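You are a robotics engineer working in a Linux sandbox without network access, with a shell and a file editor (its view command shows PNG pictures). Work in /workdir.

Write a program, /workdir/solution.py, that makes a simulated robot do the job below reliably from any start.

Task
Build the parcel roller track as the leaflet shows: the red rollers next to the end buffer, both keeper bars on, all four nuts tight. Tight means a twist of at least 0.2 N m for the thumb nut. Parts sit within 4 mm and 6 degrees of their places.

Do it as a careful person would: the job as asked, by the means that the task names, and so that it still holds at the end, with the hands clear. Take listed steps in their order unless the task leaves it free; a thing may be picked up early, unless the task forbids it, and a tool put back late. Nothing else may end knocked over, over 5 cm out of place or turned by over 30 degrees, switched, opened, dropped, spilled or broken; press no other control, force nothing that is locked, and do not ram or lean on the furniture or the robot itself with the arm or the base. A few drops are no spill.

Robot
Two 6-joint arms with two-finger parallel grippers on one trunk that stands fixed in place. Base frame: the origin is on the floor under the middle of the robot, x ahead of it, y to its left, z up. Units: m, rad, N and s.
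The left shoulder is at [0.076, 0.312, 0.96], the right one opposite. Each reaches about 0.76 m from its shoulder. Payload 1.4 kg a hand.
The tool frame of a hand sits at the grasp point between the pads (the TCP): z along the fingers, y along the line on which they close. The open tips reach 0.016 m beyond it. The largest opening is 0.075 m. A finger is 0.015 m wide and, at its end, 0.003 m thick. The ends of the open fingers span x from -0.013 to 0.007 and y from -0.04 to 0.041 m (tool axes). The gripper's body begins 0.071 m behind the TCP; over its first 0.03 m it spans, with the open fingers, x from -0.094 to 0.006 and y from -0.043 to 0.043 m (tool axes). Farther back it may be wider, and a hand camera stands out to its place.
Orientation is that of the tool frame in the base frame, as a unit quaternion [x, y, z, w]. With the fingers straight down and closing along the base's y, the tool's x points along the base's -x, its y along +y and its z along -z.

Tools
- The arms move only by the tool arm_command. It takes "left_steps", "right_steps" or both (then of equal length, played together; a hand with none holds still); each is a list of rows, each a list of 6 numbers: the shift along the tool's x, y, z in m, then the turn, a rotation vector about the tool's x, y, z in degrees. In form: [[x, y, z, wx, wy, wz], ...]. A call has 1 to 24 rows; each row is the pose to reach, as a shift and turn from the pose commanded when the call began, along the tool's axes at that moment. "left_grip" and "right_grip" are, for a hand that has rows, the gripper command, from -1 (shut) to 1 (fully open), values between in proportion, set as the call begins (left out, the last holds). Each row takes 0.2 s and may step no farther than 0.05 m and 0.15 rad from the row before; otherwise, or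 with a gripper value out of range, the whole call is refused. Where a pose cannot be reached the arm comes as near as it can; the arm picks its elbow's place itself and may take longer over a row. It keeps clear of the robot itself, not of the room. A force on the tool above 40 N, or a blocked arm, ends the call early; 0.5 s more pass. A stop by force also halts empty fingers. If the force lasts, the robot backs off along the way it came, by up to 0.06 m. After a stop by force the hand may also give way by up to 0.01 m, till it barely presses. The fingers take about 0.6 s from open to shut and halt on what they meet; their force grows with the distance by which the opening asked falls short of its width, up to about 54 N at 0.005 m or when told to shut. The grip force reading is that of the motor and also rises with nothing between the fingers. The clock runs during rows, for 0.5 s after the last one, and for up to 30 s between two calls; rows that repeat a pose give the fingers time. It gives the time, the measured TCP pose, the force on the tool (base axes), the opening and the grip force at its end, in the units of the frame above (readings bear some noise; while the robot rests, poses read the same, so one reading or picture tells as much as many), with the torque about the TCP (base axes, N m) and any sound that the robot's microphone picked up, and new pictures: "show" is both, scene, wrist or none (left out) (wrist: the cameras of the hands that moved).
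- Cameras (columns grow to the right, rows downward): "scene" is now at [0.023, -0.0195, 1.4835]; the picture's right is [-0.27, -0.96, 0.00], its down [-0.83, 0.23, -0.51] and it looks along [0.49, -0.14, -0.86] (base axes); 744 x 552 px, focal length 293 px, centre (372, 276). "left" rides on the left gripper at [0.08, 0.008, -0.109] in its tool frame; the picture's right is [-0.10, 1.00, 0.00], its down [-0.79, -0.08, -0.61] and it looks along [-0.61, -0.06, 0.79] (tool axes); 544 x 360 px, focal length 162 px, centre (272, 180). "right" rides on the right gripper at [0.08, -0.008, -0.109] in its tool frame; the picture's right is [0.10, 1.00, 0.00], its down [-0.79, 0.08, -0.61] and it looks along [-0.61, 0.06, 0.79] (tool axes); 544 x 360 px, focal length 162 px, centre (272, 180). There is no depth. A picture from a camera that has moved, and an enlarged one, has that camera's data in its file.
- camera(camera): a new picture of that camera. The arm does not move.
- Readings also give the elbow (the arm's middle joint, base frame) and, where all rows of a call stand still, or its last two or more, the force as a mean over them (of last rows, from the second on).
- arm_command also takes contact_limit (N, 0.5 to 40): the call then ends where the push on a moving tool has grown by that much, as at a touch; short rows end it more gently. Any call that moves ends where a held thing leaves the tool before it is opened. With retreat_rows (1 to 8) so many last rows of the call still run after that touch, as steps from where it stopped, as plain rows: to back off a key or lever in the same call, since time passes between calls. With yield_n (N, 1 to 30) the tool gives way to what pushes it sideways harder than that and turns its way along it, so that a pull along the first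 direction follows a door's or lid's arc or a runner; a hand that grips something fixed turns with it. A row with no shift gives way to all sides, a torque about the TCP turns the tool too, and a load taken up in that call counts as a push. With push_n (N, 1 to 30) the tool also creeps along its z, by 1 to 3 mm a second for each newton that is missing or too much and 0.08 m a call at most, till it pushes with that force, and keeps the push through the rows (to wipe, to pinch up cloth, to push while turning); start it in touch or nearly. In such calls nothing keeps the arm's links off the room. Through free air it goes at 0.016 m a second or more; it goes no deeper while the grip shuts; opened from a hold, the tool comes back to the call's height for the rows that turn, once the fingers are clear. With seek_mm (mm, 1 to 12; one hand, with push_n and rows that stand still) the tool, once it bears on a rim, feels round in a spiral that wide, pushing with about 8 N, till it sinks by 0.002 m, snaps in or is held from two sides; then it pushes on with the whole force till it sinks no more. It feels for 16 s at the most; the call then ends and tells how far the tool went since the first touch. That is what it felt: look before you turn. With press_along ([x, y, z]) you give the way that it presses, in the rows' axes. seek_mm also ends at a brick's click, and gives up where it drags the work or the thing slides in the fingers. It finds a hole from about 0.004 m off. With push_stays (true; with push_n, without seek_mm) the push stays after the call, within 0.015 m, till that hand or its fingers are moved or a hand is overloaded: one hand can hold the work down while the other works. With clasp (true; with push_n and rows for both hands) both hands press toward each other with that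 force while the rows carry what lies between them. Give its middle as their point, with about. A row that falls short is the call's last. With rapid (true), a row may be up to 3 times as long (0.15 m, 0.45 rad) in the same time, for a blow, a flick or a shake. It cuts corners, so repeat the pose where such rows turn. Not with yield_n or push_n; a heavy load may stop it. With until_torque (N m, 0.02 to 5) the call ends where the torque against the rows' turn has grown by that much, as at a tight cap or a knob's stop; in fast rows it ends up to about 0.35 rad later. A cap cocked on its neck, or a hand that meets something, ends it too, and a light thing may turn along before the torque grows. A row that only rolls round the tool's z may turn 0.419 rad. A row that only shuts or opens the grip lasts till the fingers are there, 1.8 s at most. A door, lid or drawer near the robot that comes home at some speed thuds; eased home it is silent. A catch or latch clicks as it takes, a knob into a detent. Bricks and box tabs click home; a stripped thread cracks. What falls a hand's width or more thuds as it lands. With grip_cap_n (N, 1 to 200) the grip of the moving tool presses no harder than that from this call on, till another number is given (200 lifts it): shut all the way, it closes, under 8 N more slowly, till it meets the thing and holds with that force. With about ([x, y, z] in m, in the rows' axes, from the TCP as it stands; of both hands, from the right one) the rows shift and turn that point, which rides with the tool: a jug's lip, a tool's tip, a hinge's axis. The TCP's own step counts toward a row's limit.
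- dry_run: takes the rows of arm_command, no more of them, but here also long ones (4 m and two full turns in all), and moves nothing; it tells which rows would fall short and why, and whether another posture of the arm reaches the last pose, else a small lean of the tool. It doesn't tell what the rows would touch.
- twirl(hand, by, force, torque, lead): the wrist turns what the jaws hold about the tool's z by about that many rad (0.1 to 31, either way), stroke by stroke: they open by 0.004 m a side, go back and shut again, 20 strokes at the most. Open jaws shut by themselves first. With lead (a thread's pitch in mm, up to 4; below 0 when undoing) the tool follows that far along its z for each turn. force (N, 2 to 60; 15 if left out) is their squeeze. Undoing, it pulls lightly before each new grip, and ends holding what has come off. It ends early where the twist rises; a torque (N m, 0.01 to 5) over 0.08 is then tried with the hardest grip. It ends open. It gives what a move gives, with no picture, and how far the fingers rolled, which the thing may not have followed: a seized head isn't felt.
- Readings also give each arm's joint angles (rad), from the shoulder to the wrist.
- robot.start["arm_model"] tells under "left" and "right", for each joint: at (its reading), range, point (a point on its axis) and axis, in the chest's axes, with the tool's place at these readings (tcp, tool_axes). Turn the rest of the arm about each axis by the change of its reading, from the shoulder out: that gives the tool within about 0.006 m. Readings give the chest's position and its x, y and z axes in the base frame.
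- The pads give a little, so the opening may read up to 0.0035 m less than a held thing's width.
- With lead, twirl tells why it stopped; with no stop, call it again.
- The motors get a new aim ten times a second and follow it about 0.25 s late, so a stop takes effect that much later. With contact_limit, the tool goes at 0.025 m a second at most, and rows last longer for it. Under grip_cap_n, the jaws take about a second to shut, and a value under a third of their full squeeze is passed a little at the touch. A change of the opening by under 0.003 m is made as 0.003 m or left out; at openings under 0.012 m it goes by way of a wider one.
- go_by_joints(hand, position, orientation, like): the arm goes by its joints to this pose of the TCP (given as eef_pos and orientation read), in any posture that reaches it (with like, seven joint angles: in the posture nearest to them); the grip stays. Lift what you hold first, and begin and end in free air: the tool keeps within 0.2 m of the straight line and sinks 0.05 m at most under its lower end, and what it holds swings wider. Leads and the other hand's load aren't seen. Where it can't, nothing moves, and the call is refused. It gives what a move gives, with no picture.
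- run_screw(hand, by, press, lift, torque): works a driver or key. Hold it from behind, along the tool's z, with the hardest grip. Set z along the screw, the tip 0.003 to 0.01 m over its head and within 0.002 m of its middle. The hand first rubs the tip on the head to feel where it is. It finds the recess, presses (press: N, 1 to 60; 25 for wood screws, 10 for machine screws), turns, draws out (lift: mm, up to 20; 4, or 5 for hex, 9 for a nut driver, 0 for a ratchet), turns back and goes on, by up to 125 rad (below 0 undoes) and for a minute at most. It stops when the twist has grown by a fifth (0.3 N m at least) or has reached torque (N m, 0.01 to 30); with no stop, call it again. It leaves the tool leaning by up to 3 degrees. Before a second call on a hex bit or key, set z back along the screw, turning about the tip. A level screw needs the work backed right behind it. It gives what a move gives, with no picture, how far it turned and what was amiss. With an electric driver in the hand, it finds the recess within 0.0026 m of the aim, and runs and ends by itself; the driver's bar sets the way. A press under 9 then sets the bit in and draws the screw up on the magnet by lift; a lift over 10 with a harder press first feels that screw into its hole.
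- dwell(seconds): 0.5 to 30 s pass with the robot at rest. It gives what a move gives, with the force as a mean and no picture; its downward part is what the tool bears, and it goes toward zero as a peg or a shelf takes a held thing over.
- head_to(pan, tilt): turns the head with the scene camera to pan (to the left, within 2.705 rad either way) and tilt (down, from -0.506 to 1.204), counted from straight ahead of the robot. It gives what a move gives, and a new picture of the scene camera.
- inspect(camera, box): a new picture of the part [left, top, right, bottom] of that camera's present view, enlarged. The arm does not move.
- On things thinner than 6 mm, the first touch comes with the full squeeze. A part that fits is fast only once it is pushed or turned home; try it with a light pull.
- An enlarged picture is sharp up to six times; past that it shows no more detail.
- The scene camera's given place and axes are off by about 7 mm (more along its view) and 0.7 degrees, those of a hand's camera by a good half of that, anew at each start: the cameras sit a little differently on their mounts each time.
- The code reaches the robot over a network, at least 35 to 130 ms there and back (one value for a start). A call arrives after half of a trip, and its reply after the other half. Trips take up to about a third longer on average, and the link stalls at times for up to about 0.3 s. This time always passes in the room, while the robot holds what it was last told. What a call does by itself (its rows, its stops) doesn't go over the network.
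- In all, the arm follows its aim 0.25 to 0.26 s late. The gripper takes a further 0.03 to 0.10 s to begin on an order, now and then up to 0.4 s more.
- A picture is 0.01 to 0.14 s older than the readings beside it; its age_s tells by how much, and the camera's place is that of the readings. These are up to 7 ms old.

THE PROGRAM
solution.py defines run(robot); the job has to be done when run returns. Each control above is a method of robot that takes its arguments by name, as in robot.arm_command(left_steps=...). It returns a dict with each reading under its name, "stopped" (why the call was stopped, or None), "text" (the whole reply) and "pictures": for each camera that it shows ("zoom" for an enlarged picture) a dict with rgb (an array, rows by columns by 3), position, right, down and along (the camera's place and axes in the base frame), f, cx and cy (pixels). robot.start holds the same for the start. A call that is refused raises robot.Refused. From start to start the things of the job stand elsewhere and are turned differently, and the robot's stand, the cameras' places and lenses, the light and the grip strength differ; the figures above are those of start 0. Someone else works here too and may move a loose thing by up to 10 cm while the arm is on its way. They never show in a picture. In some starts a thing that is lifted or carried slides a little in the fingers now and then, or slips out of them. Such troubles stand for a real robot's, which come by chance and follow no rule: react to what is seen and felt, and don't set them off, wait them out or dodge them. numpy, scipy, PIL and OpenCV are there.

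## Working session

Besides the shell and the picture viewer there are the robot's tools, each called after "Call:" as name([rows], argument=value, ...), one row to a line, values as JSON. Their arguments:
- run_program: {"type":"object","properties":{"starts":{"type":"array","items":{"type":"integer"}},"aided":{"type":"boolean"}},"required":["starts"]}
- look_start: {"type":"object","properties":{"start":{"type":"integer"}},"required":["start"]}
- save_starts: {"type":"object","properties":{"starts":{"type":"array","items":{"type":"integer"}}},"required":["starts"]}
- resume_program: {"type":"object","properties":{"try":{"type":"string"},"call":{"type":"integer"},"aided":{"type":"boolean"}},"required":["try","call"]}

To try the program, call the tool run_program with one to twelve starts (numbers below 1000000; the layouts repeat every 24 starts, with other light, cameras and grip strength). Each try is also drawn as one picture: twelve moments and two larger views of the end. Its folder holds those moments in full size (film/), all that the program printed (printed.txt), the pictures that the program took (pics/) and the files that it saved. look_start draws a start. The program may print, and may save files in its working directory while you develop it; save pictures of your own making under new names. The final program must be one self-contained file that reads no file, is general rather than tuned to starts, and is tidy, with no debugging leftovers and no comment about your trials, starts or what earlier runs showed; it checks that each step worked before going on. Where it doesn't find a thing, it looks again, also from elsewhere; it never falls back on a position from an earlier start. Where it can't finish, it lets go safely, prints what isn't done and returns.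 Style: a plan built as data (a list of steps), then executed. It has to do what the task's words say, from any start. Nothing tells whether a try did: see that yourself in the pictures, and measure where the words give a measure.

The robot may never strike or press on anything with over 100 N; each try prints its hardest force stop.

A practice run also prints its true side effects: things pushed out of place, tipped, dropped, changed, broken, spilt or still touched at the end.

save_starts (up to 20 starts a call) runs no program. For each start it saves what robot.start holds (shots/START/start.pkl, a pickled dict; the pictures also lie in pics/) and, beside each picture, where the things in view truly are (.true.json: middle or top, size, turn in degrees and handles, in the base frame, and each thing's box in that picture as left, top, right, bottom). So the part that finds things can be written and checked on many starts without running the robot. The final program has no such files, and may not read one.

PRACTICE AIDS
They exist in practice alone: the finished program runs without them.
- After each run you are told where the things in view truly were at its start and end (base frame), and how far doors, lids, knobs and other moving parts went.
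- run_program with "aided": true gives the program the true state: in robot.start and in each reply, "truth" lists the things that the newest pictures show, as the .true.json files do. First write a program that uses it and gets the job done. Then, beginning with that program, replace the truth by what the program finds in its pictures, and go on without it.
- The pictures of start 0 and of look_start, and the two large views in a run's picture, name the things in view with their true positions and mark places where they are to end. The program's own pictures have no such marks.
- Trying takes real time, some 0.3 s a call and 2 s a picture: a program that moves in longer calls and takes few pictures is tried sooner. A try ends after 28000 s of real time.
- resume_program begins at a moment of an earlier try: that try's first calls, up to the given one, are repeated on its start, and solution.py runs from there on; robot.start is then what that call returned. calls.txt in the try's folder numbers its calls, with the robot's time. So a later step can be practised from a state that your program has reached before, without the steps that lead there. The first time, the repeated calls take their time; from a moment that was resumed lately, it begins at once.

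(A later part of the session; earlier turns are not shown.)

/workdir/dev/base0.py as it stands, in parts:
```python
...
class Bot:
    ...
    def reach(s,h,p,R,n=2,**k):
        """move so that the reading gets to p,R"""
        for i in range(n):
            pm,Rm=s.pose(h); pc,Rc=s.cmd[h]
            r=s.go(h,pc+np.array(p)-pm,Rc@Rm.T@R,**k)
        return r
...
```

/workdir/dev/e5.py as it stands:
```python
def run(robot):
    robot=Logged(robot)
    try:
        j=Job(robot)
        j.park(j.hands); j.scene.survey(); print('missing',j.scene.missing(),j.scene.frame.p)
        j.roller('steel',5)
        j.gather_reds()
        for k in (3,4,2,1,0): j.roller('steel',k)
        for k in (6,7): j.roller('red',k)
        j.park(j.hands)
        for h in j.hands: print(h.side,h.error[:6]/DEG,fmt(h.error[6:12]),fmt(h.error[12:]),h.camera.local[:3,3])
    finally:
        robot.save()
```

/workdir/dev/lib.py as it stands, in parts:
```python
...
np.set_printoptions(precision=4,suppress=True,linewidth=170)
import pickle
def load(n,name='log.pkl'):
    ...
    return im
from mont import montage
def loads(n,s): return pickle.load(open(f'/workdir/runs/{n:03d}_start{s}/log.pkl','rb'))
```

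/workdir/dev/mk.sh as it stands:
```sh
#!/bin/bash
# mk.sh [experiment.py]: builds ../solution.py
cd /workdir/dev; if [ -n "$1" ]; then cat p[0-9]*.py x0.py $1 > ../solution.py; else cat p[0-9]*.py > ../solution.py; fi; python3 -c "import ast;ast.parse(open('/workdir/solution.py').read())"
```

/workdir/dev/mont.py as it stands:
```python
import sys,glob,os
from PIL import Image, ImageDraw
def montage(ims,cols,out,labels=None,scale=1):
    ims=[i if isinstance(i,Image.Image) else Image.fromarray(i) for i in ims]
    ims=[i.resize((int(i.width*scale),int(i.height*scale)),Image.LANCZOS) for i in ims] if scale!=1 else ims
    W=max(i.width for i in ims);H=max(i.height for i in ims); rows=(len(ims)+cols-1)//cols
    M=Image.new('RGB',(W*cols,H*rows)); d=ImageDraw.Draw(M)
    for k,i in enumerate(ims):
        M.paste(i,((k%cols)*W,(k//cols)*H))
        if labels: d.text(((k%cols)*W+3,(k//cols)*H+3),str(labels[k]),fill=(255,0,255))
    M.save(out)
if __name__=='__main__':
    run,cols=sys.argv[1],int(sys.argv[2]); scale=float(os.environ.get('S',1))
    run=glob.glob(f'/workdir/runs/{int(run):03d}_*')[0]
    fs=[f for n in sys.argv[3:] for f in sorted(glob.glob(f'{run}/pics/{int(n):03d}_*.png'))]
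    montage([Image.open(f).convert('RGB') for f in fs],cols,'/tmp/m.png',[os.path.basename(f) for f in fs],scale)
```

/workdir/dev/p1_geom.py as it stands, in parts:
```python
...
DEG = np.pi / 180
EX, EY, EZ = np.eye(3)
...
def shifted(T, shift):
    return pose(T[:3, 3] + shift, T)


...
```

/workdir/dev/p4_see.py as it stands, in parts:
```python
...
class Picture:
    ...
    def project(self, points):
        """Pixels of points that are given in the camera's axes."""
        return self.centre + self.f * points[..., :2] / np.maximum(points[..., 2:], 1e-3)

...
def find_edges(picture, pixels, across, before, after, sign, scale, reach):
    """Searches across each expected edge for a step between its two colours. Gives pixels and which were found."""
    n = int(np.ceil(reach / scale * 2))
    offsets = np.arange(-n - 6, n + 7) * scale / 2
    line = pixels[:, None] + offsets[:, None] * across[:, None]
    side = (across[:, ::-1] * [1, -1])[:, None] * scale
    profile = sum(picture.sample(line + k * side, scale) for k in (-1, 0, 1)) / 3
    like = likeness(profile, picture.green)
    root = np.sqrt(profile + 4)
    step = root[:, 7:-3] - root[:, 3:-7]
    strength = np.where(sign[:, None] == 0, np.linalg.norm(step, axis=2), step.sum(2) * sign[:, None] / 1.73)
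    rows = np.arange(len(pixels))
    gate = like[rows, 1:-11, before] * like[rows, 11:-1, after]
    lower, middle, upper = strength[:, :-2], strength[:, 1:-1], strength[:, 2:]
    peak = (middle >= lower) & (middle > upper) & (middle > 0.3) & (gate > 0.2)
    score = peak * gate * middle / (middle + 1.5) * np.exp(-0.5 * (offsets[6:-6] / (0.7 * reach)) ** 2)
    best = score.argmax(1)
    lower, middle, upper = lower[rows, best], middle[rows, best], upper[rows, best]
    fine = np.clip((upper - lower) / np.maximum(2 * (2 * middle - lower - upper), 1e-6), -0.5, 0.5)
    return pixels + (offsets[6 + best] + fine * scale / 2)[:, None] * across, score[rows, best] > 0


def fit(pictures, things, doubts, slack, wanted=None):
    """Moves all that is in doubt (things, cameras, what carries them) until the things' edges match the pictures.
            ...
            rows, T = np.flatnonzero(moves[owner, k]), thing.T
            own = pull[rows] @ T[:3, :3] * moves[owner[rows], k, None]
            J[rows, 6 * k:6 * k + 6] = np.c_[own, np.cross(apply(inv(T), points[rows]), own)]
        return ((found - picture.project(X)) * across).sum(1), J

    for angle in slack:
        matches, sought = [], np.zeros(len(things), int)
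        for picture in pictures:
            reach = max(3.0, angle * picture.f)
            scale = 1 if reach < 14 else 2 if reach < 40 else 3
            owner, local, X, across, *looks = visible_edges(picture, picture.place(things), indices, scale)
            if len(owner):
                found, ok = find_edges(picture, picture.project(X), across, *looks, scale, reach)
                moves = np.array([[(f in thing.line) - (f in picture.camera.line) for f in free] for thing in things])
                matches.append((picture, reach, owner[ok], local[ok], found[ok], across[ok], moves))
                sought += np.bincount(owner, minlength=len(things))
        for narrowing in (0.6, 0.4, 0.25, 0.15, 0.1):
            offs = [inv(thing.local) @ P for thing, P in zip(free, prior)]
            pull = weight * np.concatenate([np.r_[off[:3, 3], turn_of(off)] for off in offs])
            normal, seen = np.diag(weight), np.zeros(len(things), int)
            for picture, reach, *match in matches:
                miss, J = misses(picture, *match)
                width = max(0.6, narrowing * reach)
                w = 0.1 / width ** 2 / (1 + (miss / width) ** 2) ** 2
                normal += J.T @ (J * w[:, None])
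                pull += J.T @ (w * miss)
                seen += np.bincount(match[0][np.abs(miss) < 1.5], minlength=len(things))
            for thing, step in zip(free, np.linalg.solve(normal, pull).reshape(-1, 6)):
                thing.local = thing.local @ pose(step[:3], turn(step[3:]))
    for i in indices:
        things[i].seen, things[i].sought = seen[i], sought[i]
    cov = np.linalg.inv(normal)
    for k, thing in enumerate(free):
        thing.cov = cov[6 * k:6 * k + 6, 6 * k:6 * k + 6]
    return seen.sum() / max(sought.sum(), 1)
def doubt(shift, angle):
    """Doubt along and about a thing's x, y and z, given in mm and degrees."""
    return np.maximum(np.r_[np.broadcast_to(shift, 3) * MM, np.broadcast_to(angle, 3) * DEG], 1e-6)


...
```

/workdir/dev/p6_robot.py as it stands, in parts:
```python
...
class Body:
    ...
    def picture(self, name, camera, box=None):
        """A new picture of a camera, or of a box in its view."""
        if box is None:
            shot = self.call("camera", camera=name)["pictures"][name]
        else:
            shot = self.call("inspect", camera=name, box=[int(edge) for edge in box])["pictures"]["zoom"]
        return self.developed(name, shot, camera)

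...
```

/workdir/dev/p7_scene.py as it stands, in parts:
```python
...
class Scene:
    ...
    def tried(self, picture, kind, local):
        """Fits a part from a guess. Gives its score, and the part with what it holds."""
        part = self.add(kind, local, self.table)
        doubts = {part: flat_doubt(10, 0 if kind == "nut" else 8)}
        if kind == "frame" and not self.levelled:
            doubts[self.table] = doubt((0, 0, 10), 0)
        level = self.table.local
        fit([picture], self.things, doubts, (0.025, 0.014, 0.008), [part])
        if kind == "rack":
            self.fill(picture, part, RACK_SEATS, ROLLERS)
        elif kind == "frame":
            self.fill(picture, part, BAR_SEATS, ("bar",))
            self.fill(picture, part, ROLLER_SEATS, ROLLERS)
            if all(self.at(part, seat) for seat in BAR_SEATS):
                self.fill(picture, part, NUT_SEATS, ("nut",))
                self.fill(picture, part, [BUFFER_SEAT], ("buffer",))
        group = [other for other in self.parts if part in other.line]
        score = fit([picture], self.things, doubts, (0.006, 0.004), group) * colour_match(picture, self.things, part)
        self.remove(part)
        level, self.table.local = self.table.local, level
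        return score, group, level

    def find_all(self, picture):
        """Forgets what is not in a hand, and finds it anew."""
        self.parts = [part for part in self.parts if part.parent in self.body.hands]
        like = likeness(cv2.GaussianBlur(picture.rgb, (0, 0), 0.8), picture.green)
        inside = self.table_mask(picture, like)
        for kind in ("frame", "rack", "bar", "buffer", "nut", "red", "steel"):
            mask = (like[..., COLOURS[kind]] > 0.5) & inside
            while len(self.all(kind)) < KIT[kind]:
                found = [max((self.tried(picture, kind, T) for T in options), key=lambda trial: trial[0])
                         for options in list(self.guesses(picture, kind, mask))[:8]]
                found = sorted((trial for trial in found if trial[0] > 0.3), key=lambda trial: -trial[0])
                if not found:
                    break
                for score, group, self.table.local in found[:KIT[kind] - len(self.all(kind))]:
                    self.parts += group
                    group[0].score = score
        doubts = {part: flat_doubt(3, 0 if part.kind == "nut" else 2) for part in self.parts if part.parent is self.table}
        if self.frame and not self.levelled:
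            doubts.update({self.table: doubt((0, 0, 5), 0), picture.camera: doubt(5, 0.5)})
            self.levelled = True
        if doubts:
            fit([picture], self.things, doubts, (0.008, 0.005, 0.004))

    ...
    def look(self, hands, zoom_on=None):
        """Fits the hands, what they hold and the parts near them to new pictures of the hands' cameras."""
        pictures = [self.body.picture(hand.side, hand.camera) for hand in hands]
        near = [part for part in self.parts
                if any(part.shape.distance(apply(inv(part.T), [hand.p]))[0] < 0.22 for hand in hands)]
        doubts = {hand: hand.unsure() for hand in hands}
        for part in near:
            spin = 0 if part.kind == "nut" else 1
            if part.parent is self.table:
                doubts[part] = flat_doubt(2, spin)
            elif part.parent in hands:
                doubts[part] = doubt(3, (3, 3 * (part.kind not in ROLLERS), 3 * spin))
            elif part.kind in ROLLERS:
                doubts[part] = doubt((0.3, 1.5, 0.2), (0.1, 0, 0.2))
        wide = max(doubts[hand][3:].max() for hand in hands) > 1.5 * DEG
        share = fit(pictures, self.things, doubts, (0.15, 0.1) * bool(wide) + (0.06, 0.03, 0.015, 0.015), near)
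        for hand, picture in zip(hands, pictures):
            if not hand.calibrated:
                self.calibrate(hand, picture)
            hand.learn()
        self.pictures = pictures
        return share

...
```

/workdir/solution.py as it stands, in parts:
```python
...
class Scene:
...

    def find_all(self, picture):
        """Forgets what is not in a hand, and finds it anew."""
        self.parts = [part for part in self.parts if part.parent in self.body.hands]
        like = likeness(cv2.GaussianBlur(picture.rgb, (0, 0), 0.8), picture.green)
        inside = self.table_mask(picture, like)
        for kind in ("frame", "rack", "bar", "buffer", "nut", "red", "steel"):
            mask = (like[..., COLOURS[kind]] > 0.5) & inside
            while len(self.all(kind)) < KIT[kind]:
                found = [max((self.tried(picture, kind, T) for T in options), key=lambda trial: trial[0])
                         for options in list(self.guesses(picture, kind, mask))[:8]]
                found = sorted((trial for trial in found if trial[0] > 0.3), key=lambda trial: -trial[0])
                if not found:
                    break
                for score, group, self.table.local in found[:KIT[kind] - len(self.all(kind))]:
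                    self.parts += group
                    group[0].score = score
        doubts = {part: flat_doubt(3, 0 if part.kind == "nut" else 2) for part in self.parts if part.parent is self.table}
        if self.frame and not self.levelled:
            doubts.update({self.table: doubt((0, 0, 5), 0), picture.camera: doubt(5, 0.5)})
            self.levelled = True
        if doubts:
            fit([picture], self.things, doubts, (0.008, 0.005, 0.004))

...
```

Call:
run_program(starts=[2])

```text
start 2: the program crashed; ended at 45 s after 31 calls; force stops 0; side effects: roller is still touched; picture: runs/008_start2/film.png
truly, at the start (base frame, m): steel roller middle [0.58, 0.366, 0.765], turned -120.0 degrees; steel roller middle [0.558, 0.327, 0.765], turned -120.0 degrees; steel roller middle [0.513, 0.249, 0.765], turned -120.0 degrees; steel roller middle [0.467, -0.366, 0.765], turned -60.0 degrees; steel roller middle [0.512, -0.444, 0.765], turned -60.0 degrees; steel roller middle [0.534, -0.483, 0.765], turned -60.0 degrees; brake roller middle [0.535, 0.288, 0.765], turned -120.0 degrees; brake roller middle [0.49, -0.405, 0.765], turned -60.0 degrees; keeper bar middle [0.367, -0.047, 0.748], turned -89.0 degrees; keeper bar middle [0.417, -0.056, 0.748], turned -91.0 degrees; end buffer middle [0.674, -0.075, 0.765], turned -170.0 degrees; thumb nut middle [0.363, 0.191, 0.749], turned 156.0 degrees; thumb nut middle [0.362, 0.27, 0.749], turned 88.0 degrees; thumb nut middle [0.348, -0.295, 0.749], turned 71.0 degrees; thumb nut middle [0.35, -0.393, 0.749], turned -159.0 degrees; track frame middle [0.535, -0.062, 0.777], turned -90.0 degrees
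truly, at the end (base frame, m): steel roller middle [0.58, 0.366, 0.765], turned -120.0 degrees; steel roller middle [0.558, 0.327, 0.765], turned -120.0 degrees; steel roller middle [0.512, 0.249, 0.765], turned -120.0 degrees; steel roller middle [0.467, -0.366, 0.765], turned -60.0 degrees; steel roller middle [0.512, -0.444, 0.765], turned -60.0 degrees; steel roller middle [0.535, -0.116, 0.78], turned -90.0 degrees; brake roller middle [0.53, 0.028, 0.799], turned -90.0 degrees; brake roller middle [0.49, -0.405, 0.765], turned -60.0 degrees; keeper bar middle [0.367, -0.047, 0.748], turned -89.0 degrees; keeper bar middle [0.417, -0.056, 0.748], turned -91.0 degrees; end buffer middle [0.674, -0.075, 0.765], turned -170.0 degrees; thumb nut middle [0.363, 0.191, 0.749], turned 156.0 degrees; thumb nut middle [0.362, 0.27, 0.749], turned 88.0 degrees; thumb nut middle [0.348, -0.295, 0.749], turned 71.0 degrees; thumb nut middle [0.35, -0.393, 0.749], turned -159.0 degrees; track frame middle [0.535, -0.062, 0.777], turned -90.0 degrees
missing [] [ 0.5322 -0.0537  0.7252]
move right steel [ 0.5303 -0.4765  0.7499] ease -0.20
  14 at grasp r off   0.7   0.2  -0.5  -0.1   0.6   0.1 | lag  -0.8   0.2   1.7   0.1   0.4  -0.3 F [-3.4  0.9  0.8] open 0.0391
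  in hand   0.0   0.4  -0.5   0.0  -1.1  -0.2 0.80625 0.844731977818854
  25 over slot r off  -0.1   0.1   0.3   0.0   0.0  -0.3 | lag  -4.1  -3.3  -4.3  -0.8   0.9  -0.0 F [-2.9 -2.2 -1.3] open 0.0271
  26 in slot r off   1.1   1.3   1.3   0.4  -0.4  -0.1 | lag  -3.0  -2.0  -0.2  -0.3   0.5  -0.1 F [ 0.5  0.5 -1.7] open 0.0271
  seated  -0.1  -0.1  -0.0   0.0   0.0  -0.0 0.6490066225165563
relay left red [0.5335 0.298  0.7499] ease -1.48 -0.0815
  39 at grasp l off   0.5   0.5  -0.5  -0.3  -0.0   0.2 | lag   0.0  -2.0   4.3  -0.4  -0.1   0.2 F [-0.6  0.1  0.3] open 0.0391
Traceback (most recent call last):
  File "solution.py", line 1235, in run
    j.gather_reds()
    ~~~~~~~~~~~~~^^
  File "solution.py", line 1214, in gather_reds
    self.deliver([[roller]], rack, next(seat for seat in RACK_SEATS if not scene.at(rack, seat)))
    ~~~~~~~~~~~~^^^^^^^^^^^^^^^^^^^^^^^^^^^^^^^^^^^^^^^^^^^^^^^^^^^^^^^^^^^^^^^^^^^^^^^^^^^^^^^^^
  File "solution.py", line 1194, in deliver
    self.carry_roller(hand, roller, scene.frame, stop, move)
    ~~~~~~~~~~~~~~~~~^^^^^^^^^^^^^^^^^^^^^^^^^^^^^^^^^^^^^^^
  File "solution.py", line 1159, in carry_roller
    self.see([hand], roller, holder)
    ~~~~~~~~^^^^^^^^^^^^^^^^^^^^^^^^
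  File "solution.py", line 1076, in see
    raise Trouble(f"the {part.kind} is not where it was ({part.seen} of {part.sought} edge points)")
<run_path>.Trouble: the frame is not where it was (150 of 506 edge points)
```

```bash
cd /workdir/dev; cat > replay.py <<'E'
"""replay.py RUN START [look numbers]: runs ../solution.py (or SRC) on a logged try; overlays of the looks go to /tmp/m.png"""
import sys,pickle,os,traceback
import lib
from mont import montage
run,start=int(sys.argv[1]),int(sys.argv[2]); want=[int(a) for a in sys.argv[3:]]
L=lib.loads(run,start)
class End(BaseException): pass
class Fake:
    class Refused(Exception): pass
    start=L['start']; i=0
    def __getattr__(s,name):
        def f(**k):
            if s.i>=len(L['log']) or L['log'][s.i]['name']!=name: raise End(f'call {s.i}: {name}')
            s.i+=1; return L['log'][s.i-1]['reply']
        return f
G={}; exec(compile(open(os.environ.get('SRC','/workdir/solution.py')).read(),'solution','exec'),G)
G['Logged'].save=lambda s:None
exec(open('/workdir/dev/lib.py').read().split('import pickle')[1].replace('from mont import montage',''),G)
ims=[];labels=[];n=[0]; fake=Fake()
def hook(cls,name):
    old=getattr(cls,name)
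    def new(s,*a,**k):
        before={h:h.T for h in s.body.hands}
        r=old(s,*a,**k); n[0]+=1
        pics=s.pictures if name=='look' else [a[0]]
        if os.environ.get('V'): print('   look',n[0],'call',fake.i,name,[G['fmt'](G['gap'](before[h],h.T)) for h in (a[0] if name=='look' else [])],r)
        if n[0] in want:
            for p in pics:
                mag=float(os.environ.get('MAG',1.4))*544/p.size[0]
                ims.append(G['overlay'](p,s.things,mag=mag,wanted=[t for t in s.things if t.kind!='hand'])); labels.append(n[0])
        if want and n[0]>=max(want): raise End('done')
        return r
    setattr(cls,name,new)
hook(G['Scene'],'look'); hook(G['Scene'],'find_all')
os.chdir('/tmp')
try: G['run'](fake)
except End as e: print('end',e)
except Exception: traceback.print_exc(limit=-2)
if ims: montage(ims,min(2,len(ims)),'/tmp/m.png',labels)
E
V=1 python3 replay.py 8 2 2 4 7 8
```

```text
   look 1 call 3 find_all [] None
missing [] [ 0.5322 -0.0537  0.7252]
move right steel [ 0.5303 -0.4765  0.7499] ease -0.20
   look 2 call 5 look [' -6.9   0.2  -7.8  -0.1  -2.6  -1.5'] 0.7262464722483537
   look 3 call 7 look ['  0.2   1.4  -0.1   0.0  -0.2   0.1'] 0.6231111111111111
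  14 at grasp r off   0.7   0.2  -0.5  -0.1   0.6   0.1 | lag  -0.8   0.2   1.7   0.1   0.4  -0.3 F [-3.4  0.9  0.8] open 0.0391
   look 4 call 12 look [' -4.4   1.9  -1.9   0.4  -0.0   0.2'] 0.8331415420023015
  in hand   0.0   0.4  -0.5   0.0  -1.1  -0.2 0.80625 0.844731977818854
  25 over slot r off  -0.1   0.1   0.3   0.0   0.0  -0.3 | lag  -4.1  -3.3  -4.3  -0.8   0.9  -0.0 F [-2.9 -2.2 -1.3] open 0.0271
  26 in slot r off   1.1   1.3   1.3   0.4  -0.4  -0.1 | lag  -3.0  -2.0  -0.2  -0.3   0.5  -0.1 F [ 0.5  0.5 -1.7] open 0.0271
   look 5 call 21 look ['  0.2  -0.7  -0.9  -0.1  -0.0  -0.0'] 0.7687150837988826
  seated  -0.1  -0.1  -0.0   0.0   0.0  -0.0 0.6490066225165563
relay left red [0.5335 0.298  0.7499] ease -1.48 -0.0815
   look 6 call 24 look ['  2.3   6.4 -20.0  -2.9   3.7   0.9'] 0.5540098199672667
   look 7 call 26 look ['  0.1   0.3  -0.9  -0.2   0.2   0.1'] 0.5241935483870968
  39 at grasp l off   0.5   0.5  -0.5  -0.3  -0.0   0.2 | lag   0.0  -2.0   4.3  -0.4  -0.1   0.2 F [-0.6  0.1  0.3] open 0.0391
   look 8 call 31 look [' -0.8   2.9  -2.1   1.1   0.6  -0.0'] 0.36271529888551163
end done
```

View /tmp/m.png

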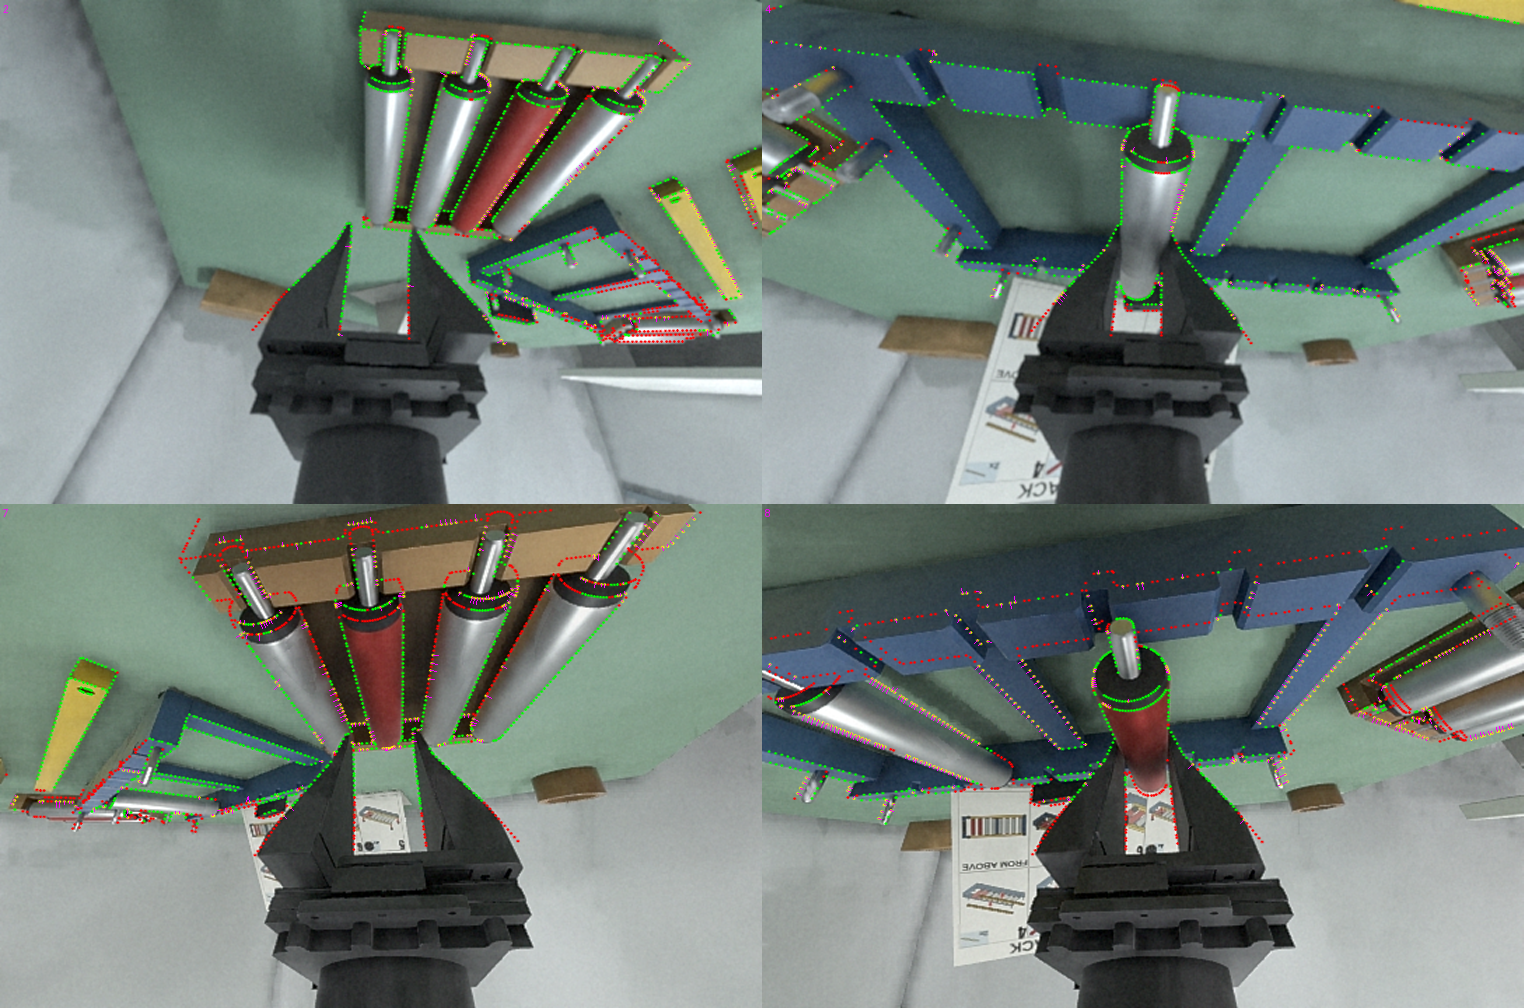

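```bash
cd /workdir/dev; python3 - <<'E'
s=open('p4_see.py').read()
s=s.replace("    n = int(np.ceil(reach / scale * 2))\n","    reach = np.broadcast_to(reach, len(pixels))[:, None]\n    n = int(np.ceil(reach.max() / scale * 2))\n")
s=s.replace("    peak = (middle >= lower) & (middle > upper) & (middle > 0.3) & (gate > 0.2)\n","    peak = (middle >= lower) & (middle > upper) & (middle > 0.3) & (gate > 0.2) & (np.abs(offsets[6:-6]) <= reach)\n")
s=s.replace('''            reach = max(3.0, angle * picture.f)
            scale = 1 if reach < 14 else 2 if reach < 40 else 3
''','''            scale = int(np.clip(angle * picture.f / 12, 1, 3))
''')
s=s.replace('''                found, ok = find_edges(picture, picture.project(X), across, *looks, scale, reach)
''','''                reach = np.maximum(3, angle * picture.f * np.clip(0.18 / X[:, 2], 1, 3))
                found, ok = find_edges(picture, picture.project(X), across, *looks, scale, reach)
''')
s=s.replace("matches.append((picture, reach, owner[ok]","matches.append((picture, reach[ok], owner[ok]")
s=s.replace("width = max(0.6, narrowing * reach)","width = np.maximum(0.6, narrowing * reach)")
s=s.replace("seen += np.bincount(match[0][np.abs(miss) < 1.5], minlength=len(things))","seen += np.bincount(match[0][np.abs(miss) < np.maximum(1.5, 0.3 * reach)], minlength=len(things))")
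open('p4_see.py','w').write(s)

s=open('p7_scene.py').read()
s=s.replace('''            doubts[self.table] = doubt((0, 0, 10), 0)
        level = self.table.local
''','''            doubts[picture.camera] = doubt((0, 0, 15), 0)
        level = picture.camera.local
''').replace("level, self.table.local = self.table.local, level","level, picture.camera.local = picture.camera.local, level").replace("for score, group, self.table.local in found","for score, group, picture.camera.local in found")
s=s.replace("{self.table: doubt((0, 0, 5), 0), picture.camera: doubt(5, 0.5)}","{self.table: doubt((0, 0, 3), 0), picture.camera: doubt(7, 0.5)}")
a=s.index("        wide = max(doubts"); b=s.index("        for hand, picture in zip(hands, pictures):")
s=s[:a]+'''        before, best = {thing: thing.local for thing in doubts}, None
        for attempt, shift in enumerate([0 * EX, 0 * EX, EX, -EX, EZ, -EZ, EY, -EY]):
            for thing in doubts:
                thing.local = shifted(before[thing], 0.012 * shift * (thing in hands))
            wide = attempt or any(doubts[hand][3:].max() > 1.5 * DEG for hand in hands)
            share = fit(pictures, self.things, doubts, (0.14, 0.09) * bool(wide) + (0.05, 0.025, 0.012), near)
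            if not best or share > best[0]:
                best = share, {thing: thing.local for thing in doubts}
            if share > 0.72:
                break
        for thing, local in best[1].items():
            thing.local = local
        share = fit(pictures, self.things, doubts, (0.012,), near)
        self.attempts = attempt + 1
'''+s[b:]
open('p7_scene.py','w').write(s)
E
sed -i "s/else \[\])\],r)/else [])],r,getattr(s,'attempts',0))/" replay.py; ./mk.sh e5.py; V=1 python3 replay.py 8 2 2 6 7 8
```

```text
   look 1 call 3 find_all [] None 0
missing [] [ 0.522  -0.0537  0.7401]
move right steel [ 0.5202 -0.4765  0.7648] ease -0.20
   look 2 call 5 look ['-17.1   0.4   7.1  -0.1  -2.7  -1.5'] 0.7248826291079812 4
   look 3 call 7 look ['  0.0   1.8   0.2  -0.2  -0.2   0.2'] 0.6243386243386243 8
  14 at grasp r off   1.1   0.0   0.2  -0.2   0.5   0.0 | lag   0.2  -0.2   2.6  -0.1   0.1  -0.4 F [-3.4  0.9  0.8] open 0.0391
   look 4 call 12 look [' -5.4   3.1  -2.2   0.6   0.1   0.2'] 0.8283752860411899 1
  in hand  -0.4   0.3   0.1  -0.2  -1.4  -0.1 0.7961783439490446 0.8474264705882353
  25 over slot r off   0.6   0.1  -0.1   0.2  -0.3  -0.3 | lag  -0.3  -4.7  -6.8   0.2  -0.6  -0.0 F [-2.9 -2.2 -1.3] open 0.0271
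  26 in slot r off   2.0   1.3   0.9   0.6  -0.7  -0.1 | lag   1.7  -3.4  -3.1   0.9  -1.3  -0.1 F [ 0.5  0.5 -1.7] open 0.0271
   look 5 call 21 look ['  0.4  -0.7  -1.1  -0.1  -0.0  -0.1'] 0.7681970884658454 1
  seated  -0.1  -0.1  -0.0   0.0   0.0  -0.1 0.64
relay left red [0.5233 0.298  0.7648] ease -1.32 -0.0365
   look 6 call 24 look ['-12.1   8.4  -4.9  -3.0   3.7   1.5'] 0.821455938697318 4
   look 7 call 26 look ['  0.4  -0.3  -0.5  -0.1   0.0  -0.0'] 0.7678714859437751 1
end call 30: arm_command
```

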